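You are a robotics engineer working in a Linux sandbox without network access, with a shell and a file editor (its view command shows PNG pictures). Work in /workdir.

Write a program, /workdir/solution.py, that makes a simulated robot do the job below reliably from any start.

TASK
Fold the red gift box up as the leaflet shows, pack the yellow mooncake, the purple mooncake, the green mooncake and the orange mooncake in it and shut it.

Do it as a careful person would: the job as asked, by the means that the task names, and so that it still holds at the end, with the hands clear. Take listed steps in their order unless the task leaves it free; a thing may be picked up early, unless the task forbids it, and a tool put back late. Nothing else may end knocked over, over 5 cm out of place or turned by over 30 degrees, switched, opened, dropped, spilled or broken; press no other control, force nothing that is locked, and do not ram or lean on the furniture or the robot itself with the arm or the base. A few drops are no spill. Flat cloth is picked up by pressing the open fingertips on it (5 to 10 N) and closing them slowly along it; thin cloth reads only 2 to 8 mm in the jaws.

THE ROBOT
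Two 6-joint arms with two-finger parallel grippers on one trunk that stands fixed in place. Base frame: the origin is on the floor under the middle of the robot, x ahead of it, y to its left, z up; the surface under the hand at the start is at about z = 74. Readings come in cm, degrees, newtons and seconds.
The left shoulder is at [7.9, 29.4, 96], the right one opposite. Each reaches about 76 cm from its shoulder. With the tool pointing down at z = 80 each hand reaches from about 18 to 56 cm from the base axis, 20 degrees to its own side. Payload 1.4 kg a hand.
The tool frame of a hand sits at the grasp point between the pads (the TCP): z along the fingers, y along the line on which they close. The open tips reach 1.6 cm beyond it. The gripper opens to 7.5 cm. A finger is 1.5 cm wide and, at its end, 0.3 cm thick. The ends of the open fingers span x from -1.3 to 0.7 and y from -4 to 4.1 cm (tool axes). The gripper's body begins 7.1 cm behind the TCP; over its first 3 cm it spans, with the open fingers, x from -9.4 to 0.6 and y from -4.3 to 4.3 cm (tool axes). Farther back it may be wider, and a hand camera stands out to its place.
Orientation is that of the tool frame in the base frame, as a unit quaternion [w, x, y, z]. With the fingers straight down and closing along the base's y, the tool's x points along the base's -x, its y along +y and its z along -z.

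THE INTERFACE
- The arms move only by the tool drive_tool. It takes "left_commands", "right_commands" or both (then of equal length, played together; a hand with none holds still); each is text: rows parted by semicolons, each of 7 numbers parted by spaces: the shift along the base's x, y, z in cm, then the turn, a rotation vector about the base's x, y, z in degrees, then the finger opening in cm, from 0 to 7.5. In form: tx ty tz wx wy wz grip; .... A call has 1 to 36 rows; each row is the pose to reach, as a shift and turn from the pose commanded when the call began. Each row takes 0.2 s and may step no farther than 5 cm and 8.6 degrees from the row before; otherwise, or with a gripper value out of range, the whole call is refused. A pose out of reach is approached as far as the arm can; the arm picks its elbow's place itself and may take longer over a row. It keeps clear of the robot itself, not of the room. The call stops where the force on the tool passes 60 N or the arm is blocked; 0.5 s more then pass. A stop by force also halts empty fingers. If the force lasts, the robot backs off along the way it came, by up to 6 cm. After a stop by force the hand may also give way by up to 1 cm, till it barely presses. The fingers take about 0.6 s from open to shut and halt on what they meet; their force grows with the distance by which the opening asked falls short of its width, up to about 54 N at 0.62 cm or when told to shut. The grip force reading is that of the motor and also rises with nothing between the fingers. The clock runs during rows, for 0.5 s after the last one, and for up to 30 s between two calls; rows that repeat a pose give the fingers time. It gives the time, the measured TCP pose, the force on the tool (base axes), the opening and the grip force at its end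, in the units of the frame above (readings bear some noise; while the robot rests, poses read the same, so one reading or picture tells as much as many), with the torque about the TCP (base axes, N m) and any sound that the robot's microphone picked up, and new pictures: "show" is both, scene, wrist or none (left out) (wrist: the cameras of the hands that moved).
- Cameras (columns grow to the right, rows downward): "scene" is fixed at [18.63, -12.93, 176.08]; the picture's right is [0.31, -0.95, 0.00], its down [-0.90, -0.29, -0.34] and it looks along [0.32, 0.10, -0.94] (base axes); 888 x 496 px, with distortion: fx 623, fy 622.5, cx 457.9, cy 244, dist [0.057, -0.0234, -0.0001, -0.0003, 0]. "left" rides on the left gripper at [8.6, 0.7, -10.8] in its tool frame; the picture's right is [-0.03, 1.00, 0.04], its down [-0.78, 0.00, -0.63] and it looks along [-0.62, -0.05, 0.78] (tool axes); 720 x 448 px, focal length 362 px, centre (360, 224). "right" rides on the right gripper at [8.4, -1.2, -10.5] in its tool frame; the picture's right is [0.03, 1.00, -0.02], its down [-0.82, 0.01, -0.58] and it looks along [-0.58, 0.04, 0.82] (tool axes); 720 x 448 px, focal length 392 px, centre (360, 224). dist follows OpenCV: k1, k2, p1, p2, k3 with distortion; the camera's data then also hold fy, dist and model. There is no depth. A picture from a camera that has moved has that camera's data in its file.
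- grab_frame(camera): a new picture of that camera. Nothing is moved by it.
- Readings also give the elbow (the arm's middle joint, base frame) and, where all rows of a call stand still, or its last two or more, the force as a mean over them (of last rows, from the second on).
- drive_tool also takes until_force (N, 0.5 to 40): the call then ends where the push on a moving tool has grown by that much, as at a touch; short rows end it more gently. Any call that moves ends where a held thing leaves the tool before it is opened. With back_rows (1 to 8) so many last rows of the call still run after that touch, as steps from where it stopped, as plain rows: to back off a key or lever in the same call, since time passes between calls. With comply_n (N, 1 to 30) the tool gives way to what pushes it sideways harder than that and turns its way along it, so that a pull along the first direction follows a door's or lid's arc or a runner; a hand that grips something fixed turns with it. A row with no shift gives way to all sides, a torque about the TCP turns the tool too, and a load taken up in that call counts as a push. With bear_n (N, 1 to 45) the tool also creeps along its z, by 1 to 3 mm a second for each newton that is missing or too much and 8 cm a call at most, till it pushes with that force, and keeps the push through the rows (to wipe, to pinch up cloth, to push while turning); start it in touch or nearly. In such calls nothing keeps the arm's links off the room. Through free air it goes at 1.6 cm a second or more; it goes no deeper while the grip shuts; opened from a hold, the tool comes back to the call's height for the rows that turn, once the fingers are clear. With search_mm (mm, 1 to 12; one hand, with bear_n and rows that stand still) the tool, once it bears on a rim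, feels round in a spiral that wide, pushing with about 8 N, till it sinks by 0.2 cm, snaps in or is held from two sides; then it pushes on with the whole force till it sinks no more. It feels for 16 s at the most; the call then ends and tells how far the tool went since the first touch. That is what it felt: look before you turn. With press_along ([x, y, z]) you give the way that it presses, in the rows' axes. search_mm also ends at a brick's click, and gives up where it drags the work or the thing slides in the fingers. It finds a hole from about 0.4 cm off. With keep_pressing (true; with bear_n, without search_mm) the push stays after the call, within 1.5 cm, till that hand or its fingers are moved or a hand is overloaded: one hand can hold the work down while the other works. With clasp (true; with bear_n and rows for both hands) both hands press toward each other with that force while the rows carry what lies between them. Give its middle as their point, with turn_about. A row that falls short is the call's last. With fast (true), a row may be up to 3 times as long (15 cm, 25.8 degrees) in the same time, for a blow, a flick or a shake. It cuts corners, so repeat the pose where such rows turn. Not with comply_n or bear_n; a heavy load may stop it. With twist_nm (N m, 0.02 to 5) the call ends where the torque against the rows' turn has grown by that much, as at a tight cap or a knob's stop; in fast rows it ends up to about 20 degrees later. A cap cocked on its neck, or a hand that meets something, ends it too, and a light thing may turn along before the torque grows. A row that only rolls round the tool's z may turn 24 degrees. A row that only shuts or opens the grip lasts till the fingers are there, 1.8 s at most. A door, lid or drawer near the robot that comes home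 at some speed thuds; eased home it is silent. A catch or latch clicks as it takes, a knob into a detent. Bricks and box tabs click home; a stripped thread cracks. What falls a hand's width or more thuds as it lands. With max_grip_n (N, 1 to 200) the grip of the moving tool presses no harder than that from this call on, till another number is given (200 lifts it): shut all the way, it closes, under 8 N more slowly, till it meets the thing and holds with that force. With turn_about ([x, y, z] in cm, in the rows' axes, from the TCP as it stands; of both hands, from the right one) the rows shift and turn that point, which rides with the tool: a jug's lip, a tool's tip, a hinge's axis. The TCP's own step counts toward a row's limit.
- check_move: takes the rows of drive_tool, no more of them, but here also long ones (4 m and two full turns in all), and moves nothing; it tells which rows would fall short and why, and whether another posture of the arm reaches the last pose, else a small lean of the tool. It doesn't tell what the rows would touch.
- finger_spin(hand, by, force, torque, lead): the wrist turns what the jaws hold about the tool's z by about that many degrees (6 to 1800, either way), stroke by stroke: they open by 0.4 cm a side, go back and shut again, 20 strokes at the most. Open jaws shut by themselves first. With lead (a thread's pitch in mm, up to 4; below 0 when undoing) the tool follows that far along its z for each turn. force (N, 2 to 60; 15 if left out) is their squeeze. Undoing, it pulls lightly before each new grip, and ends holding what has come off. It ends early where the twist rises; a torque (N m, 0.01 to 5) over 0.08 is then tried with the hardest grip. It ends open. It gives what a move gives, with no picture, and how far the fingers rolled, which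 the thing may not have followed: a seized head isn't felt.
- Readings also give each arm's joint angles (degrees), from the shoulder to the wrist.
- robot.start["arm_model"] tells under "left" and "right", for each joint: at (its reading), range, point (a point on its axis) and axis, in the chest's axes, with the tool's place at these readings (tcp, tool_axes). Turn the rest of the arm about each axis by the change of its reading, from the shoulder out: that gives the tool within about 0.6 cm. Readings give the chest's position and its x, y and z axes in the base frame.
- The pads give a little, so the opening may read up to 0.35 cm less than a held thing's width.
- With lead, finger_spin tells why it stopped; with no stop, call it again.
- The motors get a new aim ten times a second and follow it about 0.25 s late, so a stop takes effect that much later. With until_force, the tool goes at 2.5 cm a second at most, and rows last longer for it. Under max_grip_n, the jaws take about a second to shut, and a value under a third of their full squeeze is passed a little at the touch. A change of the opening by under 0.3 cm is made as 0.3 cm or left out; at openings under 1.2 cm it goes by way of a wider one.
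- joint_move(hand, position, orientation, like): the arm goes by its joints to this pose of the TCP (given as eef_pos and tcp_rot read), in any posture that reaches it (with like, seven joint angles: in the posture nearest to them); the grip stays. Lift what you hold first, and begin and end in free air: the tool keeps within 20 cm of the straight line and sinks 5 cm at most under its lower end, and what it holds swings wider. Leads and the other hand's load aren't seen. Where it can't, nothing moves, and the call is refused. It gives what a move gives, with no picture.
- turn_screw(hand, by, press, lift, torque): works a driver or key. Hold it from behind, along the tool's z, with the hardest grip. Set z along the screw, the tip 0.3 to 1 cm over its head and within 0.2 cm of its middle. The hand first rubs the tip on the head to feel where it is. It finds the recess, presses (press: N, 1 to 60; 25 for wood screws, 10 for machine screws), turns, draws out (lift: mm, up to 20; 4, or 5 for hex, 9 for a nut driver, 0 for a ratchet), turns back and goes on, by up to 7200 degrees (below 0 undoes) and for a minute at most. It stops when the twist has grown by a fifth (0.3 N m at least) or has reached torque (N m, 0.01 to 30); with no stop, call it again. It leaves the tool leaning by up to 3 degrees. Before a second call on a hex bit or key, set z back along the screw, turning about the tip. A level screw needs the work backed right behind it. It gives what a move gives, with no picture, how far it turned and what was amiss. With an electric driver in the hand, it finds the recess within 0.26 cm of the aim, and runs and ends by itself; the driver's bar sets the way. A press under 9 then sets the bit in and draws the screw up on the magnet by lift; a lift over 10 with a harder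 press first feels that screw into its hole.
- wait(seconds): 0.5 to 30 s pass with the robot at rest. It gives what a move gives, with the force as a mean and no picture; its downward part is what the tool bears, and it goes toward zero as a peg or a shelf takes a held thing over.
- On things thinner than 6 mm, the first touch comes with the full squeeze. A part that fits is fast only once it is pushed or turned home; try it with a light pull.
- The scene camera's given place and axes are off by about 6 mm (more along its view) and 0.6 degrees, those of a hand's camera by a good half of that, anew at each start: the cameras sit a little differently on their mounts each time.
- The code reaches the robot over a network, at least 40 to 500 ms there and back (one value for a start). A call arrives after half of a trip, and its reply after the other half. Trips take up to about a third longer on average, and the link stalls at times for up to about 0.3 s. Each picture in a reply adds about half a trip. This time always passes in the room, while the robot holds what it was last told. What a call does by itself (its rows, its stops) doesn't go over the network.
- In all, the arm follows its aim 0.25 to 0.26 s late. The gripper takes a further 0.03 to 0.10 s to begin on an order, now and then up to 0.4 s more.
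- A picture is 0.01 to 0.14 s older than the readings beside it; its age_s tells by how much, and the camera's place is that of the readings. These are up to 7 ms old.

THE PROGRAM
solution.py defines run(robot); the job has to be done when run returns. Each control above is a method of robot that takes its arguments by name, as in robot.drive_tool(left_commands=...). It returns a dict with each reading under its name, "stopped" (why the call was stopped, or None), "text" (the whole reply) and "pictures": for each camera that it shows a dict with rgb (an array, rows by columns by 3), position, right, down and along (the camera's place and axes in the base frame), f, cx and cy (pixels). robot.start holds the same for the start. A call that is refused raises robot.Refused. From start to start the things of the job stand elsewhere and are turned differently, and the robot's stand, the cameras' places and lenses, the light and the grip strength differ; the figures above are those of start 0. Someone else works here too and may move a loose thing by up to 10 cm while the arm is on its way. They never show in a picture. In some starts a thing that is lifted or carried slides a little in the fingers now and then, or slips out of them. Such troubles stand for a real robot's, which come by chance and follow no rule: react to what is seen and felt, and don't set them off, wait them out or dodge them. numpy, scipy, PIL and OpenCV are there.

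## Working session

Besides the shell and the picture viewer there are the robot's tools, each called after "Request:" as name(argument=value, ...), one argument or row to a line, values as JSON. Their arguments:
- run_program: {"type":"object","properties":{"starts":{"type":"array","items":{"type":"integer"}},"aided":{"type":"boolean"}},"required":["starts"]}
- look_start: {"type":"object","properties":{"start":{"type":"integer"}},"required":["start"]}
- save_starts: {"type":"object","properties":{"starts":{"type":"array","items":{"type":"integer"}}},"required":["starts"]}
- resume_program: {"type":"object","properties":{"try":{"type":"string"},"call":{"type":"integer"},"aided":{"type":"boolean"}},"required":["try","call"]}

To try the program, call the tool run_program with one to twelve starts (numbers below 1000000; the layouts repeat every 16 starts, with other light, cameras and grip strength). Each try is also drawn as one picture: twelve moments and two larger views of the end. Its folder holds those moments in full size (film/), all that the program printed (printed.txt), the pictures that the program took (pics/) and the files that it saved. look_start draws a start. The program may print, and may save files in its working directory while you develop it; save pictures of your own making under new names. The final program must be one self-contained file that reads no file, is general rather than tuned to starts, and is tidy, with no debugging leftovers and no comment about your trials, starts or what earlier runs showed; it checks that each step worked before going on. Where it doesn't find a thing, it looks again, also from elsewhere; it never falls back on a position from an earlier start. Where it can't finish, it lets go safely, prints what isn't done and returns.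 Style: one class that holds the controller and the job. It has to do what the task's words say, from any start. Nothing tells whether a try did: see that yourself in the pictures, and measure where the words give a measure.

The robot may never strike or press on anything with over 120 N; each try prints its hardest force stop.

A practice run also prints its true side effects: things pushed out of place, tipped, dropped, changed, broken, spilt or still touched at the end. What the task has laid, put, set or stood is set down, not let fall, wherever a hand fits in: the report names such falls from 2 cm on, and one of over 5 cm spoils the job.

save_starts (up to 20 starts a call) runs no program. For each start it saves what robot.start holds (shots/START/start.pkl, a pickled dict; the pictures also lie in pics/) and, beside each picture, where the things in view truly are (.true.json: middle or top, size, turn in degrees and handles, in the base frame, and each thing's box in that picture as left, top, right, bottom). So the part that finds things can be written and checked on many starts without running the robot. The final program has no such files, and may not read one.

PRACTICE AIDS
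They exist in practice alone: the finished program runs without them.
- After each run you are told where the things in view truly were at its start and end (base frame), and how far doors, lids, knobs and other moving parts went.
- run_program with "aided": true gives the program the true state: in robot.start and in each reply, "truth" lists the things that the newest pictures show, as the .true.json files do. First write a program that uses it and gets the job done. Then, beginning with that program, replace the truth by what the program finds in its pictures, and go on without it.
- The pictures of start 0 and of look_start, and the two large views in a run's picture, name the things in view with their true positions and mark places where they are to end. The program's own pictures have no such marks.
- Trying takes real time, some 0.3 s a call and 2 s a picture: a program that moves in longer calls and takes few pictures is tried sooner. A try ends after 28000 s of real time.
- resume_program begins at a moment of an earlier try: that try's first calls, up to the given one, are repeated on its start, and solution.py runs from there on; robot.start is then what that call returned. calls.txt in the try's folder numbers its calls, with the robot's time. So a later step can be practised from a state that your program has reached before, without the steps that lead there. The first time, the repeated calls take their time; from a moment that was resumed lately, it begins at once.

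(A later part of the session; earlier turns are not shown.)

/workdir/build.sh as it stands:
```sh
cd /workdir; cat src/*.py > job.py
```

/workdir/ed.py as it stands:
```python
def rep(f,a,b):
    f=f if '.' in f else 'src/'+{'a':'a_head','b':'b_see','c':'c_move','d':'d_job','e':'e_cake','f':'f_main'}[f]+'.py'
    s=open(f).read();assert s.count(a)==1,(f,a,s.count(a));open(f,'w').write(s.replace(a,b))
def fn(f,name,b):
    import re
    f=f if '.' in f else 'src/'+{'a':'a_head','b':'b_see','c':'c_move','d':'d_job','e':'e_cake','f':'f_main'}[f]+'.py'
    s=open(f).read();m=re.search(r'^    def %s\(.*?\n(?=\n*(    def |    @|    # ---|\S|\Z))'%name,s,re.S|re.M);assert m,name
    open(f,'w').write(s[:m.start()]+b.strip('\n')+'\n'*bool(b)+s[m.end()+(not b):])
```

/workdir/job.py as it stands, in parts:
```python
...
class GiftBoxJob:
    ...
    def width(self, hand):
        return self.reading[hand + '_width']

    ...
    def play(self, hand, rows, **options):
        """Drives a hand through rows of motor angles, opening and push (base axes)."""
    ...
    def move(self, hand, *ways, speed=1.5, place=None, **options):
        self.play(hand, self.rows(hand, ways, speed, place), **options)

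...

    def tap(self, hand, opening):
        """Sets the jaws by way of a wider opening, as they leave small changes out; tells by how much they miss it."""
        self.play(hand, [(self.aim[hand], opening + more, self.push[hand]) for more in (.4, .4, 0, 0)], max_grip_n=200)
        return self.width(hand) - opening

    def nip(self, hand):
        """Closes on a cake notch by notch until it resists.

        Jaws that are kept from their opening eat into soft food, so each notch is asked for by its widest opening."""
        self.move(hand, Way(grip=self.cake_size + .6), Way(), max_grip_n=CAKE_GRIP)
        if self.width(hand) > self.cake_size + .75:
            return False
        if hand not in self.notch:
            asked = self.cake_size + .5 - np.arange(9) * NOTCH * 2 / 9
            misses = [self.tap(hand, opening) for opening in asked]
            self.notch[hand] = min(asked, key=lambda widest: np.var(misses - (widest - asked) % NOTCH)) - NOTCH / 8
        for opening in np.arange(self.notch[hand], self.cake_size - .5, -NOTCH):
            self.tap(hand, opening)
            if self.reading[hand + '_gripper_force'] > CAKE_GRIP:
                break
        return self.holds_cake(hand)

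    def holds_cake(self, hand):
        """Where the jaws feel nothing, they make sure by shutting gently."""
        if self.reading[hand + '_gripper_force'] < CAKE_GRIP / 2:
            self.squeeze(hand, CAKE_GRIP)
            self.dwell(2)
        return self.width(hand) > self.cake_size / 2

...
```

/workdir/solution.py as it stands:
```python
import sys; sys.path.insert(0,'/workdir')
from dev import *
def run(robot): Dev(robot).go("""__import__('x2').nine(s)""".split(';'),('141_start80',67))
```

```bash
cd /workdir; cat > /tmp/e.py <<'EOT'
from ed import *
fn('e','tap','''    def tap(self, hand, opening):
        """Sets the jaws by way of wider openings, as they leave small changes out."""
        self.play(hand, [(self.aim[hand], opening + more, self.push[hand]) for more in (.7, .7, .25, .25, 0, 0)], max_grip_n=200)
''')
fn('e','nip','''    def nip(self, hand):
        """Closes on a cake notch by notch until it resists: jaws that are kept from their opening eat into soft food."""
        self.move(hand, Way(grip=self.cake_size + .6), Way(), max_grip_n=CAKE_GRIP)
        if self.width(hand) > self.cake_size + .75:
            return False
        for opening in self.cake_size + np.arange(.4, -.55, -.1):
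            self.tap(hand, opening)
            if self.reading[hand + '_gripper_force'] > CAKE_GRIP:
                break
        return self.holds_cake(hand)
''')
rep('e',"< CAKE_GRIP / 2:","< CAKE_GRIP / 3:")
EOT
PYTHONPATH=. python3 /tmp/e.py; grep -n "NOTCH\|notch\|CAKE_GRIP" src/*.py; cat src/f_main.py
```

```text
src/a_head.py:23:CAKE_GRIP = 1.4     # N; well under what dents a cake
src/a_head.py:24:NOTCH = .097        # the steps in which the jaws come to rest
src/a_head.py:214:    points = points[(points[:, 1] > -12) | (np.abs(points[:, 2]) > 1.3)]       # not at the thumb notch
src/b_see.py:34:        self.notch = {}
src/e_cake.py:176:        """Closes on a cake notch by notch until it resists: jaws that are kept from their opening eat into soft food."""
src/e_cake.py:177:        self.move(hand, Way(grip=self.cake_size + .6), Way(), max_grip_n=CAKE_GRIP)
src/e_cake.py:182:            if self.reading[hand + '_gripper_force'] > CAKE_GRIP:
src/e_cake.py:188:        if self.reading[hand + '_gripper_force'] < CAKE_GRIP / 3:
src/e_cake.py:189:            self.squeeze(hand, CAKE_GRIP)

    # ------------------------------------------------------------------------ the job

    def until(self, aim, done, action, tries=3):
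        """Repeats an action until its aim is met; after a mishap the hands let go and the box is found anew."""
        mishap = False
        for tries_left in range(tries, -1, -1):
            try:
                if mishap:
                    self.clear_hands()
                    self.refind()
                    self.inspect(self.first, 'back wall')
                if done():
                    return
                if tries_left:
                    mishap = False
                    action()
            except Unfinished as trouble:
                print(f'In trying to {aim}, {trouble}.')
                mishap = True
        raise Unfinished(f'I could not {aim}')

    def clear_hands(self):
        """Sets down and lets go of everything; a hand that is hindered tries again after the other."""
        for hand in ('left', 'right') * 2:
            try:
                if hand in self.carried:
                    self.put(hand, *self.carried[hand][1:])
                if hand not in self.idle:
                    self.let_go(hand)
                self.park(hand)
            except (Unfinished, self.robot.Refused) as trouble:
                print(f'In drawing back, {trouble}.')

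    def release(self):
        for hand in list(self.holding):
            self.let_go(hand)

    def bend(self, panel, least, action):
        self.until('fold the ' + panel, lambda: self.angle(panel) > least, action, 4)

    def elbow_room(self, hand, place, obstacles):
        """The least gap to the leaflet and the walls in the work that a hand has next to do on its side of the box."""
        if self.angle('back wall') < 20:
            ways = [self.on_side_flap(37, 9, 4)]
        elif hand + ' inner wall' not in self.locked:
            ways = [Way(np.array([11, y, 2]), tool(0, 0, 55)) for y in (13, 17.2)]
        else:
            ways = [self.astride_flap(hand, hand + ' lid wing', 0, 0, 6)]
        return min(self.clearance(hand, self.solve(hand, way, place), 0, obstacles)[-1] for way in ways)

    def bench(self, hands=SIDE, depth=19):
        """The place for the box at which above all these hands reach round it, with so much room before the leaflet."""
        def cost(place):
            corners = self.on_table(place[:3] + spots @ turn(Z * place[3])[:, :2].T)[:, 0]
            return (np.sum(((place - (44, 0, place[2], 0)) / (2, 5, 1, 7)) ** 2) + np.linalg.norm(place[:2] - self.state[:2]) / 5
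                    + max(0, self.table_front - 2 - corners.min()) ** 2 / 4 + max(0, corners.max()) ** 2 * 2)

        def cramp(hand, place):
            reach = np.linalg.norm((place[:3] + self.frame(hand, place)[1] @ Y * FLOOR_Y - shoulder(hand))[:2])
            return (np.clip(.5 - self.elbow_room(hand, place, obstacles), 0, None if hand in hands else 4) ** 2
                    + 3 * bool(self.locked) * max(0, 40 - reach) ** 2)

        spots = np.array([(x, k * y) for x, y in ((-8, 10), (depth, 10)) for k in (1, -1)]
                         + [(-2, 24 * k) for hand, k in SIDE.items() if self.angle(hand + ' inner wall') < 10])
        places = [np.array([x, y, self.state[2], heading]) for x in range(61 - depth, 49) for y in range(-16, 17, 2)
                  for heading in range(-12, 13, 3) if abs(heading) < depth / 2]
        obstacles, least, best = self.obstacles('left'), np.inf, None
        for place in sorted(places, key=cost):
            if cost(place) >= least:
                break
            total = cost(place) + sum(cramp(hand, place) for hand in SIDE)
            if total < least:
                least, best = total, place
        return best

    def bring_to(self, place, slide, hand, slack=1):
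        def near(slack):
            return (np.abs(self.state[:4] - place) / slack < (2, 3, 9, 7)).all()

        limits = iter(slack * np.array([1, 1.3, 2, 2.5]))
        self.until('slide the box into reach', lambda: near(next(limits)), lambda: slide(hand, place))

    def recentre(self, hand, slack=1.6):
        self.bring_to(self.bench([hand]), self.slide_tray, self.first, slack)

    def make_room(self):
        for name in CAKE_HUES:
            self.locate(name)
        boxes = self.state[:4].copy(), self.bench()
        for name in sorted(self.cakes, key=lambda name: self.intrusion(self.cakes[name], boxes)):
            self.until(f'move the {name} mooncake aside', lambda: name in self.cleared, lambda: self.set_aside(name, boxes), 4)

    def fold_end_walls(self):
        self.expect()
        self.inspect(self.nearer_hand(self.state), 'back wall')
        if max(map(self.wing_room, SIDE)) < 4:
            place = self.bench(depth=32)
            hand = max(SIDE, key=lambda hand: self.side_room(hand, place))
            self.bring_to(place, self.drag_blank, hand, 2)
        hand = self.first = max(SIDE, key=self.wing_room)
        self.bend('back wall', 25, lambda: self.lift_back_wall(hand))
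        self.bring_to(self.bench([hand], 26), self.slide_blank, hand)
        self.bend('back wall', 50, lambda: self.push_back_wall(hand))
        self.bring_to(self.bench([hand]), self.slide_blank, hand)
        self.release()
        self.bend('front wall', 30, lambda: self.lift_front_wall(max(SIDE, key=self.front_room)))
        self.bend('front wall', 72, lambda: self.fold_front_wall(OTHER[hand]))

    def front_room(self, hand):
        return (self.room(hand, Way(np.array([-11, 4.3, 3]), tool(-90, 32, -35), 7), self.things(), 9)
                + self.side_room(OTHER[hand], None))

    def side_room(self, hand, place):
        return sum(self.room(hand, self.on_side_flap(37, 3.6, 4), self.things(), 9, at) for at in (None, place))

    def wing_room(self, hand):
        ways = [Way(np.array([20, 11, 0]), tool(0, 33, inward), 7) for inward in (5, -48)]
        ways += [self.on_wing(78 * t, 42, 1.8, 0, 95 * t) for t in (0, .5, 1)]
        return sum(self.room(hand, way, self.things(), 9) for way in ways)

    def fold_ears(self):
        for hand in SIDE:
            self.bend_side_flap(hand)
        for hand, slack in ((OTHER[self.first], 1), (self.first, 2)):
            self.recentre(hand, slack)
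            for wall in END:
                self.bend(f'{hand} {wall} ear', 75, lambda: self.fold_ear(hand, wall))

    def fold_side_walls(self):
        for hand in (self.first, OTHER[self.first]):
            self.until(f'lock the {hand} wall', lambda: hand + ' inner wall' in self.locked, lambda: self.fold_side(hand))
        self.let_go(self.first)
        self.slide_box(hand, self.bench())
        self.release()
        self.expect({'lid': 0}, spread=5)
        self.inspect(self.first, 'lid')

    def fold_side(self, hand):
        helper, wall = OTHER[hand], hand + ' outer wall'
        self.expect()
        self.inspect(hand, wall)
        self.recentre(hand, 2.5)
        self.bend(wall, 35, lambda: self.raise_side(hand))
        if hand == self.first and helper in self.holding:
            self.draw_near(helper)
            self.release()
        self.steady(hand, self.hold_wall if self.locked else self.hold_ear, wall)
        self.roll_side(hand)
        if hand == self.first:
            self.let_go(helper)
            self.expect({'back wall': 83}, 1, 3)
            self.inspect(helper, 'front wall')
            self.hold_front(helper, 0)
        self.latch(hand)
        if hand == self.first:
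            self.let_go(helper)
            self.move(hand, Way(push=-18 * Z))

    def latch(self, hand):
        if not self.seat_tabs(hand):
            self.let_go(hand, 7.5)
            self.move(hand, Way(self.tip(hand)[0] + 5 * Z))
            self.expect({f'{hand} {name}': angle for name, angle in zip(SIDE_WALL, (52, 36, 70))})
            raise Unfinished(f'the tabs of the {hand} wall did not click')
        angles = dict(zip([f'{hand} {name}' for name in (*SIDE_WALL, 'front ear', 'back ear')] + ['front wall'],
                          (89.6, 87, 93, 89.6, 89.6, 88)))
        self.locked |= set(angles)
        self.expect(angles, 1, 1)

    def pack_cakes(self):
        for end, side in ((1, 1), (1, -1), (-1, 1), (-1, -1)):
            name = max((name for name in CAKE_HUES if name not in self.packed),
                       key=lambda name: side * np.sign(self.cakes[name][1]) * 50 + end * self.cakes[name][0])
            self.until(f'pack the {name} mooncake', lambda: name in self.packed, lambda: self.pack(name, end, side), 5)

    def fold_lid_flaps(self):
        self.bend('tuck flap', 48, lambda: self.twist('left', 'tuck flap', 116))
        for hand in SIDE:
            self.bend(hand + ' lid wing', 86, lambda: self.fold_wing(hand))
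        self.release()

    def close_box(self):
        def hand():
            return 'left' if self.state[3] > self.state[1] else 'right'

        def attempt():
            if self.angle('lid') > 20:
                self.open_lid(hand())
                self.release()
            self.fold_lid_flaps()
            self.shut_lid(hand())

        self.until('tuck the lid in', lambda: min(map(self.angle, ('lid', 'tuck flap'))) > 72, attempt, 4)
        self.until('press the lid home', lambda: self.lid_home, lambda: self.press_lid(hand()), 2)

    def run(self):
        steps = {'find the blank': self.survey, 'find the mooncakes and make room': self.make_room,
                 'stand the front and back walls up': self.fold_end_walls, 'turn the ears in': self.fold_ears,
                 'roll the side walls over': self.fold_side_walls, 'pack the mooncakes': self.pack_cakes,
                 'fold the wings and the tuck': self.fold_lid_flaps, 'shut the lid': self.close_box}
        try:
            for aim, step in list(steps.items()):
                step()
                del steps[aim]
        except (Unfinished, self.robot.Refused) as trouble:
            print(f'Stopped, as {trouble}. Not done: {"; ".join(steps)}.')
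        self.clear_hands()


def run(robot):
    GiftBoxJob(robot).run()
```

```bash
cd /workdir; cat > /tmp/e.py <<'EOT'
from ed import *
rep('a',"CAKE_GRIP = 1.4     # N; well under what dents a cake\nNOTCH = .097        # the steps in which the jaws come to rest\n","CAKE_GRIP = 1.7     # N; well under what dents a cake\n")
rep('b',"        self.notch = {}\n","")
EOT
PYTHONPATH=. python3 /tmp/e.py; sh build.sh; python3 -c "import job" && cp job.py solution.py; cp -r src src_154; python3 -m pyflakes solution.py 2>&1 | head; wc solution.py
```

```text
python3.13: No module named pyflakes
  2106  13717 112981 solution.py
```

Request:
run_program(
  starts=[200,201,202,203,204,205,206,207,209,210,213,214],
)

```text
start 200: the program ran to its end; ended at 952 s after 435 calls; force stops 0; side effects: none; picture: runs/154_start200/film.png
truly, at the start (base frame, cm): red gift box middle [23.3, -22.5, 73.8], turned -130.0 degrees; yellow mooncake middle [29.8, 1.9, 74.9], turned -100.0 degrees; red gift box inside top [23.6, -22.7, 74.0], turned -130.0 degrees; green mooncake middle [49.8, -13.6, 74.9], turned 99.0 degrees; orange mooncake middle [4.3, -59.7, 74.9], turned 1.0 degrees; red gift box right lid wing middle [30.7, -43.3, 73.8], turned to 0.0 degrees (shut 90.0, open 0.0); red gift box right back ear middle [22.5, -38.0, 73.8], turned to 0.0 degrees (shut 90.0, open 0.0); red gift box lid middle [37.7, -34.7, 73.8], turned to -0.0 degrees (shut 90.0, open 0.0); red gift box left front ear middle [24.1, -7.0, 73.8], turned to -0.0 degrees (shut 90.0, open 0.0); red gift box tuck flap middle [44.6, -40.6, 73.8], turned to -0.0 degrees (shut 90.0, open 0.0); red gift box left outer wall middle [31.7, -12.6, 73.8], turned to 0.0 degrees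 (shut 90.0, open 0.0); red gift box left wall top middle [33.9, -9.9, 73.8], turned to 0.0 degrees (shut 90.0, open 0.0); red gift box back wall middle [30.6, -28.7, 73.8], turned to -0.0 degrees (shut 90.0, open 0.0); red gift box left inner wall middle [36.2, -7.3, 73.8], turned to 0.0 degrees (shut 90.0, open 0.0); leaflet middle [54.4, -49.0, 86.9], turned -127.0 degrees; red gift box front wall middle [16.0, -16.3, 73.8], turned to 0.0 degrees (shut 90.0, open 0.0)
truly, at the end (base frame, cm): red gift box middle [46.9, -1.3, 73.8], turned -75.0 degrees; yellow mooncake middle [23.1, -68.0, 74.9], turned 114.0 degrees; red gift box inside top [47.3, -1.1, 74.0], turned -75.0 degrees; purple mooncake middle [11.2, -70.4, 74.9], turned -175.0 degrees; orange mooncake middle [4.3, -59.7, 74.9], turned 1.0 degrees; red gift box left inner wall middle [41.8, 17.6, 75.4], turned to 28.2 degrees (shut 90.0, open 0.0); leaflet middle [54.0, -51.3, 86.9], turned -130.0 degrees; red gift box right front ear middle [41.0, -15.6, 73.9], turned to 0.0 degrees (shut 90.0, open 0.0); red gift box left wall top middle [42.6, 14.7, 73.9], turned to 0.7 degrees (shut 90.0, open 0.0); red gift box right inner wall middle [52.1, -20.5, 73.8], turned to -0.0 degrees (shut 90.0, open 0.0); red gift box right wall top middle [51.2, -17.2, 73.8], turned to -0.0 degrees (shut 90.0, open 0.0); red gift box left outer wall middle [43.5, 11.3, 73.8], turned to 0.3 degrees (shut 90.0, open 0.0); red gift box left front ear middle [34.5, 8.2, 73.9], turned to 0.8 degrees (shut 90.0, open 0.0); red gift box right outer wall middle [50.3, -13.8, 73.8], turned to 0.0 degrees (shut 90.0, open 0.0); red gift box left back ear middle [52.1, 13.0, 75.7], turned to -0.2 degrees (shut 90.0, open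 0.0); red gift box front wall middle [37.7, -3.7, 73.9], turned to 0.6 degrees (shut 90.0, open 0.0)
truly, parts that move: red gift box right lid wing turns from 90 (shut) to 0 (open) degrees: 0 at the start, 0 to 55.5 on the way, 40.1 at the end; red gift box right back ear turns from 90 (shut) to 0 (open) degrees: 0 at the start, 0 to 36.5 on the way, 19.1 at the end; red gift box lid turns from 90 (shut) to 0 (open) degrees: -0 at the start, -76.9 to 5.9 on the way, -40.3 at the end; red gift box left front ear turns from 90 (shut) to 0 (open) degrees: -0 at the start, -0 to 1 on the way, 0.8 at the end; red gift box tuck flap turns from 90 (shut) to 0 (open) degrees: -0 at the start, -0 to 0.7 on the way, 0.7 at the end; red gift box left outer wall turns from 90 (shut) to 0 (open) degrees: 0 at the start, -0.1 to 2 on the way, 0.3 at the end; red gift box left wall top turns from 90 (shut) to 0 (open) degrees: 0 at the start, 0 to 3.1 on the way, 0.7 at the end; red gift box back wall turns from 90 (shut) to 0 (open) degrees: -0 at the start, -0 to 85.3 on the way, 38.1 at the end
In trying to fold the back wall, the right hand has missed the card.
In trying to fold the back wall, the right hand was stopped: stopped in row 16 (right hand): the arm was blocked; the commanded pose is now the measured one.
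Stopped, as I could not fold the back wall. Not done: stand the front and back walls up; turn the ears in; roll the side walls over; pack the mooncakes; fold the wings and the tuck; shut the lid.

start 201: the program ran to its end; ended at 1649 s after 986 calls; force stops 0; side effects: none; picture: runs/154_start201/film.png
truly, at the start (base frame, cm): red gift box middle [34.4, 10.7, 73.5], turned -80.0 degrees; yellow mooncake middle [30.8, 46.2, 74.5], turned -71.0 degrees; red gift box inside top [34.8, 10.7, 73.6], turned -80.0 degrees; purple mooncake middle [57.3, -25.2, 74.5], turned -88.0 degrees; green mooncake middle [23.2, 39.9, 74.5], turned 102.0 degrees; orange mooncake middle [49.3, -12.5, 74.5], turned -6.0 degrees; red gift box left wall top middle [31.4, 26.9, 73.5], turned to 0.0 degrees (shut 90.0, open 0.0); red gift box left inner wall middle [30.8, 30.3, 73.5], turned to 0.0 degrees (shut 90.0, open 0.0); red gift box left outer wall middle [32.0, 23.5, 73.5], turned to 0.0 degrees (shut 90.0, open 0.0); red gift box left front ear middle [22.9, 21.1, 73.5], turned to -0.0 degrees (shut 90.0, open 0.0); red gift box left back ear middle [41.4, 24.5, 73.5], turned to 0.0 degrees (shut 90.0, open 0.0); red gift box front wall middle [25.0, 8.9, 73.5], turned to 0.0 degrees (shut 90.0, open 0.0); red gift box back wall middle [43.8, 12.4, 73.5], turned to -0.0 degrees (shut 90.0, open 0.0); red gift box left lid wing middle [51.2, 25.0, 73.5], turned to 0.0 degrees (shut 90.0, open 0.0); red gift box lid middle [53.0, 14.1, 73.5], turned to -0.0 degrees (shut 90.0, open 0.0); red gift box right outer wall middle [36.7, -2.1, 73.5], turned to 0.0 degrees (shut 90.0, open 0.0)
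truly, at the end (base frame, cm): red gift box left wall top middle [43.1, 10.6, 79.8], turned to 84.6 degrees (shut 90.0, open 0.0); red gift box left outer wall middle [43.1, 10.9, 76.6], turned to 89.6 degrees (shut 90.0, open 0.0); red gift box left inner wall middle [43.1, 10.2, 76.7], turned to 94.7 degrees (shut 90.0, open 0.0); red gift box left lid wing middle [43.2, 9.8, 77.2], turned to 89.1 degrees (shut 90.0, open 0.0); red gift box right wall top middle [43.8, -8.4, 79.7], turned to 93.8 degrees (shut 90.0, open 0.0); red gift box right outer wall middle [43.8, -8.8, 76.6], turned to 89.6 degrees (shut 90.0, open 0.0); red gift box right lid wing middle [43.8, -7.6, 77.2], turned to 89.9 degrees (shut 90.0, open 0.0); red gift box right inner wall middle [43.8, -8.0, 76.6], turned to 85.6 degrees (shut 90.0, open 0.0); red gift box lid middle [43.6, 1.1, 79.5], turned to 91.5 degrees (shut 90.0, open 0.0); red gift box front wall middle [37.0, 0.9, 76.6], turned to 89.4 degrees (shut 90.0, open 0.0); red gift box tuck flap middle [37.4, 0.9, 76.5], turned to 88.1 degrees (shut 90.0, open 0.0); red gift box back wall middle [49.8, 1.3, 76.6], turned to 90.6 degrees (shut 90.0, open 0.0)
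truly, parts that move: red gift box left wall top turns from 90 (shut) to 0 (open) degrees: 0 at the start, -0.1 to 90.3 on the way, 84.6 at the end; red gift box left inner wall turns from 90 (shut) to 0 (open) degrees: 0 at the start, -0.2 to 131.6 on the way, 94.7 at the end; red gift box left outer wall turns from 90 (shut) to 0 (open) degrees: 0 at the start, -1.7 to 91.4 on the way, 89.6 at the end; red gift box left front ear turns from 90 (shut) to 0 (open) degrees: -0 at the start, -3.6 to 148.4 on the way, 89.6 at the end; red gift box left back ear turns from 90 (shut) to 0 (open) degrees: 0 at the start, 0 to 151.3 on the way, 89.7 at the end; red gift box front wall turns from 90 (shut) to 0 (open) degrees: 0 at the start, 0 to 137.3 on the way, 89.4 at the end; red gift box back wall turns from 90 (shut) to 0 (open) degrees: -0 at the start, -0 to 108.4 on the way, 90.6 at the end; red gift box left lid wing turns from 90 (shut) to 0 (open) degrees: 0 at the start, -1.7 to 161.5 on the way, 89.1 at the end
In trying to tuck the lid in, the left hand is held up.

start 202: the program ran to its end; ended at 1659 s after 989 calls; force stops 0; side effects: none; picture: runs/154_start202/film.png
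truly, at the start (base frame, cm): red gift box middle [39.6, -2.0, 74.6], turned -65.0 degrees; yellow mooncake middle [38.3, -30.8, 75.6], turned -17.0 degrees; red gift box inside top [40.0, -1.8, 74.7], turned -65.0 degrees; purple mooncake middle [59.1, -28.3, 75.6], turned -82.0 degrees; green mooncake middle [42.0, 27.1, 75.6], turned 94.0 degrees; orange mooncake middle [51.6, 26.7, 75.6], turned -147.0 degrees; red gift box left wall top middle [32.6, 13.0, 74.6], turned to 0.0 degrees (shut 90.0, open 0.0); red gift box left outer wall middle [34.1, 9.8, 74.6], turned to 0.0 degrees (shut 90.0, open 0.0); red gift box left inner wall middle [31.2, 16.1, 74.6], turned to 0.0 degrees (shut 90.0, open 0.0); red gift box left front ear middle [25.9, 5.2, 74.6], turned to -0.0 degrees (shut 90.0, open 0.0); red gift box left back ear middle [42.9, 13.2, 74.6], turned to 0.0 degrees (shut 90.0, open 0.0); red gift box front wall middle [31.0, -6.0, 74.6], turned to 0.0 degrees (shut 90.0, open 0.0); red gift box back wall middle [48.3, 2.1, 74.6], turned to -0.0 degrees (shut 90.0, open 0.0); red gift box left lid wing middle [52.2, 16.1, 74.6], turned to 0.0 degrees (shut 90.0, open 0.0); red gift box lid middle [56.8, 6.1, 74.6], turned to -0.0 degrees (shut 90.0, open 0.0); red gift box right outer wall middle [45.2, -13.7, 74.6], turned to 0.0 degrees (shut 90.0, open 0.0)
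truly, at the end (base frame, cm): red gift box right wall top middle [45.9, -11.2, 80.9], turned to 93.8 degrees (shut 90.0, open 0.0); red gift box right outer wall middle [45.8, -11.5, 77.8], turned to 89.6 degrees (shut 90.0, open 0.0); red gift box right inner wall middle [45.9, -10.8, 77.7], turned to 85.6 degrees (shut 90.0, open 0.0); red gift box right lid wing middle [46.0, -10.2, 78.3], turned to 93.8 degrees (shut 90.0, open 0.0); red gift box left wall top middle [47.5, 7.8, 80.9], turned to 82.6 degrees (shut 90.0, open 0.0); red gift box left outer wall middle [47.5, 8.1, 77.8], turned to 89.6 degrees (shut 90.0, open 0.0); red gift box left inner wall middle [47.5, 7.4, 77.9], turned to 96.7 degrees (shut 90.0, open 0.0); red gift box lid middle [46.7, -1.7, 80.7], turned to 91.1 degrees (shut 90.0, open 0.0); red gift box front wall middle [40.3, -1.1, 77.7], turned to 89.4 degrees (shut 90.0, open 0.0); red gift box tuck flap middle [40.6, -1.2, 77.6], turned to 88.4 degrees (shut 90.0, open 0.0); red gift box back wall middle [53.0, -2.2, 77.8], turned to 91.0 degrees (shut 90.0, open 0.0)
truly, parts that move: red gift box left wall top turns from 90 (shut) to 0 (open) degrees: 0 at the start, 0 to 88.1 on the way, 82.6 at the end; red gift box left outer wall turns from 90 (shut) to 0 (open) degrees: 0 at the start, -0.1 to 91.4 on the way, 89.6 at the end; red gift box left inner wall turns from 90 (shut) to 0 (open) degrees: 0 at the start, 0 to 131.2 on the way, 96.7 at the end; red gift box left front ear turns from 90 (shut) to 0 (open) degrees: -0 at the start, -3.7 to 163.2 on the way, 89.6 at the end; red gift box left back ear turns from 90 (shut) to 0 (open) degrees: 0 at the start, 0 to 147.7 on the way, 89.8 at the end; red gift box front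 wall turns from 90 (shut) to 0 (open) degrees: 0 at the start, -1 to 137.5 on the way, 89.4 at the end; red gift box back wall turns from 90 (shut) to 0 (open) degrees: -0 at the start, -0 to 114.3 on the way, 91 at the end; red gift box left lid wing turns from 90 (shut) to 0 (open) degrees: 0 at the start, 0 to 153.1 on the way, 89.1 at the end

start 203: the program ran to its end; ended at 1914 s after 886 calls; force stops 0; side effects: none; picture: runs/154_start203/film.png
truly, at the start (base frame, cm): red gift box middle [45.4, 11.4, 74.9], turned -70.0 degrees; yellow mooncake middle [41.2, 40.2, 75.9], turned -82.0 degrees; red gift box inside top [45.8, 11.5, 75.0], turned -70.0 degrees; purple mooncake middle [48.7, -27.0, 75.9], turned -24.0 degrees; green mooncake middle [58.0, 44.9, 75.9], turned 175.0 degrees; orange mooncake middle [48.0, -18.7, 75.9], turned -123.0 degrees; red gift box left wall top middle [39.8, 26.8, 74.9], turned to 0.0 degrees (shut 90.0, open 0.0); red gift box left inner wall middle [38.6, 30.1, 74.9], turned to 0.0 degrees (shut 90.0, open 0.0); red gift box left outer wall middle [41.0, 23.6, 74.9], turned to 0.0 degrees (shut 90.0, open 0.0); red gift box left front ear middle [32.3, 19.7, 74.9], turned to -0.0 degrees (shut 90.0, open 0.0); red gift box left back ear middle [50.0, 26.2, 74.9], turned to 0.0 degrees (shut 90.0, open 0.0); red gift box front wall middle [36.5, 8.1, 74.9], turned to 0.0 degrees (shut 90.0, open 0.0); red gift box back wall middle [54.4, 14.6, 74.9], turned to -0.0 degrees (shut 90.0, open 0.0); red gift box left lid wing middle [59.5, 28.3, 74.9], turned to 0.0 degrees (shut 90.0, open 0.0); red gift box lid middle [63.2, 17.8, 74.9], turned to -0.0 degrees (shut 90.0, open 0.0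); red gift box right outer wall middle [49.9, -0.9, 74.9], turned to 0.0 degrees (shut 90.0, open 0.0)
truly, at the end (base frame, cm): red gift box right wall top middle [47.0, -11.3, 81.1], turned to 93.9 degrees (shut 90.0, open 0.0); red gift box right outer wall middle [47.0, -11.7, 78.0], turned to 89.6 degrees (shut 90.0, open 0.0); red gift box right inner wall middle [47.1, -10.9, 78.0], turned to 85.4 degrees (shut 90.0, open 0.0); red gift box right lid wing middle [47.1, -10.3, 78.6], turned to 94.8 degrees (shut 90.0, open 0.0); red gift box left wall top middle [48.1, 7.7, 81.2], turned to 84.4 degrees (shut 90.0, open 0.0); red gift box left outer wall middle [48.1, 8.0, 78.0], turned to 89.6 degrees (shut 90.0, open 0.0); red gift box left inner wall middle [48.0, 7.3, 78.1], turned to 94.9 degrees (shut 90.0, open 0.0); red gift box left lid wing middle [48.1, 6.7, 78.6], turned to 94.8 degrees (shut 90.0, open 0.0); red gift box front wall middle [41.1, -1.5, 78.0], turned to 89.5 degrees (shut 90.0, open 0.0); red gift box tuck flap middle [41.4, -1.5, 77.9], turned to 88.1 degrees (shut 90.0, open 0.0); red gift box lid middle [47.6, -1.8, 80.9], turned to 91.5 degrees (shut 90.0, open 0.0); red gift box back wall middle [53.9, -2.2, 78.0], turned to 90.6 degrees (shut 90.0, open 0.0)
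truly, parts that move: red gift box left wall top turns from 90 (shut) to 0 (open) degrees: 0 at the start, -0.1 to 90 on the way, 84.4 at the end; red gift box left inner wall turns from 90 (shut) to 0 (open) degrees: 0 at the start, -0.1 to 131.4 on the way, 94.9 at the end; red gift box left outer wall turns from 90 (shut) to 0 (open) degrees: 0 at the start, -0.1 to 91.4 on the way, 89.6 at the end; red gift box left front ear turns from 90 (shut) to 0 (open) degrees: -0 at the start, -2.2 to 151.2 on the way, 89.6 at the end; red gift box left back ear turns from 90 (shut) to 0 (open) degrees: 0 at the start, 0 to 149.2 on the way, 89.7 at the end; red gift box front wall turns from 90 (shut) to 0 (open) degrees: 0 at the start, 0 to 136.3 on the way, 89.5 at the end; red gift box back wall turns from 90 (shut) to 0 (open) degrees: -0 at the start, -0 to 115.8 on the way, 90.6 at the end; red gift box left lid wing turns from 90 (shut) to 0 (open) degrees: 0 at the start, 0 to 158.8 on the way, 94.8 at the end

start 204: the program ran to its end; ended at 1796 s after 939 calls; force stops 0; side effects: none; picture: runs/154_start204/film.png
truly, at the start (base frame, cm): red gift box middle [38.4, -12.4, 73.5], turned -102.0 degrees; yellow mooncake middle [43.1, -43.5, 74.6], turned -4.0 degrees; red gift box inside top [38.8, -12.4, 73.7], turned -102.0 degrees; purple mooncake middle [56.1, -36.7, 74.6], turned 115.0 degrees; green mooncake middle [43.2, 21.2, 74.6], turned 161.0 degrees; orange mooncake middle [50.8, 20.9, 74.6], turned 80.0 degrees; red gift box left front ear middle [31.6, 1.6, 73.5], turned to -0.0 degrees (shut 90.0, open 0.0); red gift box left wall top middle [41.7, 3.8, 73.5], turned to 0.0 degrees (shut 90.0, open 0.0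); red gift box left outer wall middle [41.0, 0.4, 73.5], turned to 0.0 degrees (shut 90.0, open 0.0); red gift box front wall middle [29.0, -10.5, 73.5], turned to 0.0 degrees (shut 90.0, open 0.0); red gift box left inner wall middle [42.4, 7.2, 73.5], turned to 0.0 degrees (shut 90.0, open 0.0); red gift box left back ear middle [50.1, -2.1, 73.5], turned to 0.0 degrees (shut 90.0, open 0.0); red gift box right inner wall middle [34.4, -31.9, 73.5], turned to 0.0 degrees (shut 90.0, open 0.0); red gift box right front ear middle [26.7, -22.6, 73.5], turned to -0.0 degrees (shut 90.0, open 0.0); red gift box back wall middle [47.8, -14.3, 73.5], turned to -0.0 degrees (shut 90.0, open 0.0); red gift box right wall top middle [35.1, -28.5, 73.5], turned to 0.0 degrees (shut 90.0, open 0.0)
truly, at the end (base frame, cm): red gift box middle [46.3, 0.3, 73.5], turned -91.0 degrees; red gift box left wall top middle [46.4, 9.8, 79.8], turned to 90.1 degrees (shut 90.0, open 0.0); red gift box right wall top middle [46.2, -9.3, 79.8], turned to 93.8 degrees (shut 90.0, open 0.0); red gift box left outer wall middle [46.4, 10.1, 76.7], turned to 89.6 degrees (shut 90.0, open 0.0); red gift box right outer wall middle [46.2, -9.6, 76.7], turned to 89.6 degrees (shut 90.0, open 0.0); red gift box left inner wall middle [46.4, 9.4, 76.7], turned to 89.2 degrees (shut 90.0, open 0.0); red gift box right inner wall middle [46.2, -8.9, 76.7], turned to 85.6 degrees (shut 90.0, open 0.0); red gift box left lid wing middle [46.4, 8.6, 77.3], turned to 99.2 degrees (shut 90.0, open 0.0); red gift box right lid wing middle [46.2, -8.2, 77.3], turned to 97.1 degrees (shut 90.0, open 0.0); red gift box front wall middle [39.9, 0.3, 76.6], turned to 89.4 degrees (shut 90.0, open 0.0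); red gift box lid middle [46.4, 0.3, 79.6], turned to 91.3 degrees (shut 90.0, open 0.0); red gift box back wall middle [52.7, 0.2, 76.7], turned to 90.8 degrees (shut 90.0, open 0.0)
truly, parts that move: red gift box left front ear turns from 90 (shut) to 0 (open) degrees: -0 at the start, -2.3 to 148.1 on the way, 89.6 at the end; red gift box left wall top turns from 90 (shut) to 0 (open) degrees: 0 at the start, -0.1 to 95 on the way, 90.1 at the end; red gift box left outer wall turns from 90 (shut) to 0 (open) degrees: 0 at the start, -0.1 to 90.5 on the way, 89.6 at the end; red gift box front wall turns from 90 (shut) to 0 (open) degrees: 0 at the start, -0.9 to 136 on the way, 89.4 at the end; red gift box left inner wall turns from 90 (shut) to 0 (open) degrees: 0 at the start, 0 to 135.8 on the way, 89.2 at the end; red gift box left back ear turns from 90 (shut) to 0 (open) degrees: 0 at the start, 0 to 149.1 on the way, 89.6 at the end; red gift box right inner wall turns from 90 (shut) to 0 (open) degrees: 0 at the start, 0 to 130.4 on the way, 85.6 at the end; red gift box right front ear turns from 90 (shut) to 0 (open) degrees: -0 at the start, -1.9 to 146.5 on the way, 89.6 at the end

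start 205: the program ran to its end; ended at 1761 s after 1085 calls; force stops 0; side effects: none; picture: runs/154_start205/film.png
truly, at the start (base frame, cm): red gift box middle [31.5, 10.6, 75.1], turned -76.0 degrees; yellow mooncake middle [36.3, -15.9, 76.2], turned 18.0 degrees; red gift box inside top [31.9, 10.7, 75.2], turned -76.0 degrees; purple mooncake middle [47.4, 48.1, 76.2], turned 107.0 degrees; green mooncake middle [48.5, -11.9, 76.2], turned 15.0 degrees; orange mooncake middle [40.7, 34.5, 76.2], turned 62.0 degrees; red gift box right front ear middle [25.3, -3.6, 75.1], turned to -0.0 degrees (shut 90.0, open 0.0); red gift box right outer wall middle [34.6, -2.0, 75.1], turned to 0.0 degrees (shut 90.0, open 0.0); red gift box right wall top middle [35.5, -5.4, 75.1], turned to 0.0 degrees (shut 90.0, open 0.0); red gift box left inner wall middle [26.8, 30.0, 75.1], turned to 0.0 degrees (shut 90.0, open 0.0); red gift box front wall middle [22.3, 8.4, 75.1], turned to 0.0 degrees (shut 90.0, open 0.0); red gift box left back ear middle [37.7, 24.9, 75.1], turned to 0.0 degrees (shut 90.0, open 0.0); red gift box left wall top middle [27.6, 26.6, 75.1], turned to 0.0 degrees (shut 90.0, open 0.0); red gift box right inner wall middle [36.3, -8.7, 75.1], turned to 0.0 degrees (shut 90.0, open 0.0); red gift box left outer wall middle [28.4, 23.3, 75.1], turned to 0.0 degrees (shut 90.0, open 0.0); red gift box left lid wing middle [47.4, 25.9, 75.1], turned to 0.0 degrees (shut 90.0, open 0.0)
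truly, at the end (base frame, cm): red gift box middle [42.9, -0.1, 75.1], turned -103.0 degrees; yellow mooncake middle [45.5, -4.4, 76.5], turned -13.0 degrees; red gift box inside top [43.3, -0.2, 75.2], turned -103.0 degrees; purple mooncake middle [47.1, 2.4, 76.5], turned 77.0 degrees; green mooncake middle [40.3, -3.0, 76.5], turned -13.0 degrees; orange mooncake middle [40.9, 5.9, 77.9], turned -31.0 degrees; red gift box right lid wing middle [41.3, -8.3, 84.4], turned to 97.4 degrees (shut 90.0, open 0.0); red gift box right wall top middle [40.8, -9.4, 81.4], turned to 90.0 degrees (shut 90.0, open 0.0); red gift box left lid wing middle [45.0, 8.1, 84.4], turned to 96.0 degrees (shut 90.0, open 0.0); red gift box left wall top middle [45.0, 9.2, 81.3], turned to 93.8 degrees (shut 90.0, open 0.0); red gift box right outer wall middle [40.7, -9.7, 78.2], turned to 89.6 degrees (shut 90.0, open 0.0); red gift box left front ear middle [41.6, 10.0, 78.1], turned to 89.6 degrees (shut 90.0, open 0.0); red gift box right inner wall middle [40.9, -9.0, 78.3], turned to 89.4 degrees (shut 90.0, open 0.0); red gift box left outer wall middle [45.1, 9.5, 78.2], turned to 89.6 degrees (shut 90.0, open 0.0); red gift box tuck flap middle [38.2, 1.0, 89.4], turned to 68.6 degrees (shut 90.0, open 0.0); red gift box left inner wall middle [45.0, 8.8, 78.2], turned to 85.6 degrees (shut 90.0, open 0.0)
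truly, parts that move: red gift box right front ear turns from 90 (shut) to 0 (open) degrees: -0 at the start, -1.5 to 146.4 on the way, 89.5 at the end; red gift box right outer wall turns from 90 (shut) to 0 (open) degrees: 0 at the start, -0.1 to 91.5 on the way, 89.6 at the end; red gift box right wall top turns from 90 (shut) to 0 (open) degrees: 0 at the start, -0.1 to 94.5 on the way, 90 at the end; red gift box left inner wall turns from 90 (shut) to 0 (open) degrees: 0 at the start, 0 to 140.4 on the way, 85.6 at the end; red gift box front wall turns from 90 (shut) to 0 (open) degrees: 0 at the start, -1.2 to 135.5 on the way, 89.2 at the end; red gift box left back ear turns from 90 (shut) to 0 (open) degrees: 0 at the start, 0 to 148.6 on the way, 89.6 at the end; red gift box left wall top turns from 90 (shut) to 0 (open) degrees: 0 at the start, -0.1 to 94.9 on the way, 93.8 at the end; red gift box right inner wall turns from 90 (shut) to 0 (open) degrees: 0 at the start, 0 to 129.3 on the way, 89.4 at the end
In trying to tuck the lid in, the right hand is held up.
In trying to tuck the lid in, the right hand is held up.
Stopped, as I could not tuck the lid in. Not done: shut the lid.

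start 206: the program ran to its end; ended at 1937 s after 1107 calls; force stops 0; side effects: none; picture: runs/154_start206/film.png
truly, at the start (base frame, cm): red gift box middle [40.5, 7.6, 73.6], turned -72.0 degrees; yellow mooncake middle [30.8, 35.0, 74.8], turned 172.0 degrees; red gift box inside top [40.9, 7.7, 73.8], turned -72.0 degrees; purple mooncake middle [48.5, 38.0, 74.8], turned -158.0 degrees; green mooncake middle [60.0, -24.8, 74.8], turned -163.0 degrees; orange mooncake middle [37.1, -24.3, 74.8], turned 81.0 degrees; red gift box left front ear middle [27.7, 16.4, 73.6], turned to -0.0 degrees (shut 90.0, open 0.0); red gift box left outer wall middle [36.4, 19.9, 73.6], turned to 0.0 degrees (shut 90.0, open 0.0); red gift box left wall top middle [35.3, 23.3, 73.6], turned to 0.0 degrees (shut 90.0, open 0.0); red gift box right front ear middle [35.5, -7.1, 73.6], turned to -0.0 degrees (shut 90.0, open 0.0); red gift box front wall middle [31.5, 4.6, 73.6], turned to 0.0 degrees (shut 90.0, open 0.0); red gift box left inner wall middle [34.3, 26.5, 73.6], turned to 0.0 degrees (shut 90.0, open 0.0); red gift box left back ear middle [45.6, 22.3, 73.6], turned to 0.0 degrees (shut 90.0, open 0.0); red gift box right outer wall middle [44.6, -4.7, 73.6], turned to 0.0 degrees (shut 90.0, open 0.0); red gift box right wall top middle [45.7, -8.0, 73.6], turned to 0.0 degrees (shut 90.0, open 0.0); red gift box back wall middle [49.6, 10.6, 73.6], turned to -0.0 degrees (shut 90.0, open 0.0)
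truly, at the end (base frame, cm): red gift box middle [43.3, -0.3, 73.6], turned -92.0 degrees; yellow mooncake middle [40.9, 3.6, 75.1], turned 88.0 degrees; purple mooncake middle [46.7, 3.4, 75.1], turned 178.0 degrees; green mooncake middle [46.5, -4.0, 75.1], turned 178.0 degrees; orange mooncake middle [40.7, -4.0, 75.1], turned -2.0 degrees; red gift box right wall top middle [43.0, -9.9, 79.9], turned to 90.5 degrees (shut 90.0, open 0.0); red gift box left wall top middle [43.5, 9.2, 79.9], turned to 94.8 degrees (shut 90.0, open 0.0); red gift box right outer wall middle [43.0, -10.2, 76.8], turned to 89.6 degrees (shut 90.0, open 0.0); red gift box right inner wall middle [43.0, -9.5, 76.8], turned to 88.9 degrees (shut 90.0, open 0.0); red gift box left outer wall middle [43.5, 9.5, 76.8], turned to 89.6 degrees (shut 90.0, open 0.0); red gift box right lid wing middle [43.1, -8.7, 77.4], turned to 98.4 degrees (shut 90.0, open 0.0); red gift box left lid wing middle [43.5, 8.2, 77.4], turned to 93.6 degrees (shut 90.0, open 0.0); red gift box lid middle [43.3, -0.3, 79.7], turned to 91.5 degrees (shut 90.0, open 0.0); red gift box front wall middle [36.8, -0.2, 76.8], turned to 89.6 degrees (shut 90.0, open 0.0); red gift box tuck flap middle [37.1, -0.2, 76.7], turned to 88.1 degrees (shut 90.0, open 0.0); red gift box back wall middle [49.6, -0.5, 76.8], turned to 90.6 degrees (shut 90.0, open 0.0)
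truly, parts that move: red gift box left front ear turns from 90 (shut) to 0 (open) degrees: -0 at the start, -1 to 149.1 on the way, 89.6 at the end; red gift box left outer wall turns from 90 (shut) to 0 (open) degrees: 0 at the start, -0.1 to 91 on the way, 89.6 at the end; red gift box left wall top turns from 90 (shut) to 0 (open) degrees: 0 at the start, -0.2 to 94.9 on the way, 94.8 at the end; red gift box right front ear turns from 90 (shut) to 0 (open) degrees: -0 at the start, -2.5 to 149.2 on the way, 89.6 at the end; red gift box front wall turns from 90 (shut) to 0 (open) degrees: 0 at the start, 0 to 135 on the way, 89.6 at the end; red gift box left inner wall turns from 90 (shut) to 0 (open) degrees: 0 at the start, -0.2 to 130.3 on the way, 85.4 at the end; red gift box left back ear turns from 90 (shut) to 0 (open) degrees: 0 at the start, 0 to 148.9 on the way, 89.6 at the end; red gift box right outer wall turns from 90 (shut) to 0 (open) degrees: 0 at the start, -0.1 to 90.6 on the way, 89.6 at the end
In trying to tuck the lid in, the right hand is held up.
In trying to tuck the lid in, the right hand is held up.

start 207: the program ran to its end; ended at 1741 s after 995 calls; force stops 0; side effects: none; picture: runs/154_start207/film.png
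truly, at the start (base frame, cm): red gift box middle [32.3, -4.9, 74.7], turned -95.0 degrees; yellow mooncake middle [27.4, 21.7, 75.8], turned -36.0 degrees; red gift box inside top [32.7, -4.9, 74.9], turned -95.0 degrees; purple mooncake middle [33.2, -45.2, 75.8], turned 109.0 degrees; green mooncake middle [44.3, -34.9, 75.8], turned -54.0 degrees; orange mooncake middle [39.5, 28.2, 75.8], turned 42.0 degrees; red gift box left wall top middle [33.8, 11.6, 74.7], turned to 0.0 degrees (shut 90.0, open 0.0); red gift box left outer wall middle [33.5, 8.1, 74.7], turned to 0.0 degrees (shut 90.0, open 0.0); red gift box left inner wall middle [34.1, 15.0, 74.7], turned to 0.0 degrees (shut 90.0, open 0.0); red gift box right back ear middle [40.6, -18.0, 74.7], turned to 0.0 degrees (shut 90.0, open 0.0); red gift box right wall top middle [30.9, -21.3, 74.7], turned to 0.0 degrees (shut 90.0, open 0.0); red gift box right outer wall middle [31.2, -17.8, 74.7], turned to 0.0 degrees (shut 90.0, open 0.0); red gift box right inner wall middle [30.6, -24.7, 74.7], turned to 0.0 degrees (shut 90.0, open 0.0); red gift box left front ear middle [24.1, 8.3, 74.7], turned to -0.0 degrees (shut 90.0, open 0.0); red gift box left back ear middle [42.8, 6.6, 74.7], turned to 0.0 degrees (shut 90.0, open 0.0); red gift box right lid wing middle [50.4, -17.6, 74.7], turned to 0.0 degrees (shut 90.0, open 0.0)
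truly, at the end (base frame, cm): red gift box middle [45.4, 0.3, 74.7], turned -91.0 degrees; purple mooncake middle [42.9, -3.1, 76.1], turned 89.0 degrees; green mooncake middle [48.6, -3.4, 76.1], turned -91.0 degrees; red gift box left wall top middle [45.6, 9.8, 81.0], turned to 93.6 degrees (shut 90.0, open 0.0); red gift box right wall top middle [45.2, -9.2, 81.0], turned to 91.6 degrees (shut 90.0, open 0.0); red gift box right front ear middle [41.6, -9.1, 77.8], turned to 89.6 degrees (shut 90.0, open 0.0); red gift box left outer wall middle [45.6, 10.2, 77.9], turned to 89.6 degrees (shut 90.0, open 0.0); red gift box right outer wall middle [45.1, -9.5, 77.9], turned to 89.6 degrees (shut 90.0, open 0.0); red gift box left inner wall middle [45.6, 9.5, 77.9], turned to 85.8 degrees (shut 90.0, open 0.0); red gift box left lid wing middle [45.6, 8.7, 78.5], turned to 99.1 degrees (shut 90.0, open 0.0); red gift box right inner wall middle [45.2, -8.8, 77.9], turned to 87.7 degrees (shut 90.0, open 0.0); red gift box right lid wing middle [45.2, -8.1, 78.4], turned to 96.6 degrees (shut 90.0, open 0.0); red gift box front wall middle [39.0, 0.5, 77.8], turned to 89.3 degrees (shut 90.0, open 0.0); red gift box tuck flap middle [39.3, 0.5, 77.7], turned to 88.2 degrees (shut 90.0, open 0.0); red gift box lid middle [45.5, 0.3, 80.8], turned to 91.3 degrees (shut 90.0, open 0.0); red gift box back wall middle [51.7, 0.2, 77.9], turned to 90.8 degrees (shut 90.0, open 0.0)
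truly, parts that move: red gift box left wall top turns from 90 (shut) to 0 (open) degrees: 0 at the start, -0.1 to 94.8 on the way, 93.6 at the end; red gift box left outer wall turns from 90 (shut) to 0 (open) degrees: 0 at the start, -0.1 to 92.2 on the way, 89.6 at the end; red gift box left inner wall turns from 90 (shut) to 0 (open) degrees: 0 at the start, -0.2 to 130.8 on the way, 85.8 at the end; red gift box right back ear turns from 90 (shut) to 0 (open) degrees: 0 at the start, 0 to 146.2 on the way, 89.6 at the end; red gift box right wall top turns from 90 (shut) to 0 (open) degrees: 0 at the start, 0 to 95 on the way, 91.6 at the end; red gift box right outer wall turns from 90 (shut) to 0 (open) degrees: 0 at the start, -0.1 to 90.5 on the way, 89.6 at the end; red gift box right inner wall turns from 90 (shut) to 0 (open) degrees: 0 at the start, -0.1 to 140 on the way, 87.7 at the end; red gift box left front ear turns from 90 (shut) to 0 (open) degrees: -0 at the start, -2.4 to 148.3 on the way, 89.6 at the end

start 209: the program ran to its end; ended at 1595 s after 936 calls; force stops 0; side effects: none; picture: runs/154_start209/film.png
truly, at the start (base frame, cm): red gift box middle [30.5, -1.2, 73.3], turned -144.0 degrees; yellow mooncake middle [48.1, -42.2, 74.3], turned -24.0 degrees; red gift box inside top [30.7, -1.5, 73.5], turned -144.0 degrees; purple mooncake middle [36.5, 33.5, 74.3], turned 79.0 degrees; green mooncake middle [40.3, -34.8, 74.3], turned 64.0 degrees; orange mooncake middle [59.5, 36.4, 74.3], turned -41.0 degrees; red gift box left front ear middle [34.9, 13.7, 73.3], turned to -0.0 degrees (shut 90.0, open 0.0); red gift box front wall middle [24.9, 6.5, 73.3], turned to 0.0 degrees (shut 90.0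, open 0.0); red gift box left outer wall middle [41.0, 6.5, 73.3], turned to 0.0 degrees (shut 90.0, open 0.0); red gift box left wall top middle [43.8, 8.6, 73.3], turned to 0.0 degrees (shut 90.0, open 0.0); red gift box left inner wall middle [46.6, 10.6, 73.3], turned to 0.0 degrees (shut 90.0, open 0.0); red gift box right back ear middle [26.1, -16.1, 73.3], turned to 0.0 degrees (shut 90.0, open 0.0); red gift box right lid wing middle [32.9, -23.1, 73.3], turned to 0.0 degrees (shut 90.0, open 0.0); red gift box left back ear middle [46.0, -1.5, 73.3], turned to 0.0 degrees (shut 90.0, open 0.0); red gift box right front ear middle [15.0, -0.9, 73.3], turned to -0.0 degrees (shut 90.0, open 0.0); red gift box back wall middle [36.2, -8.9, 73.3], turned to -0.0 degrees (shut 90.0, open 0.0)
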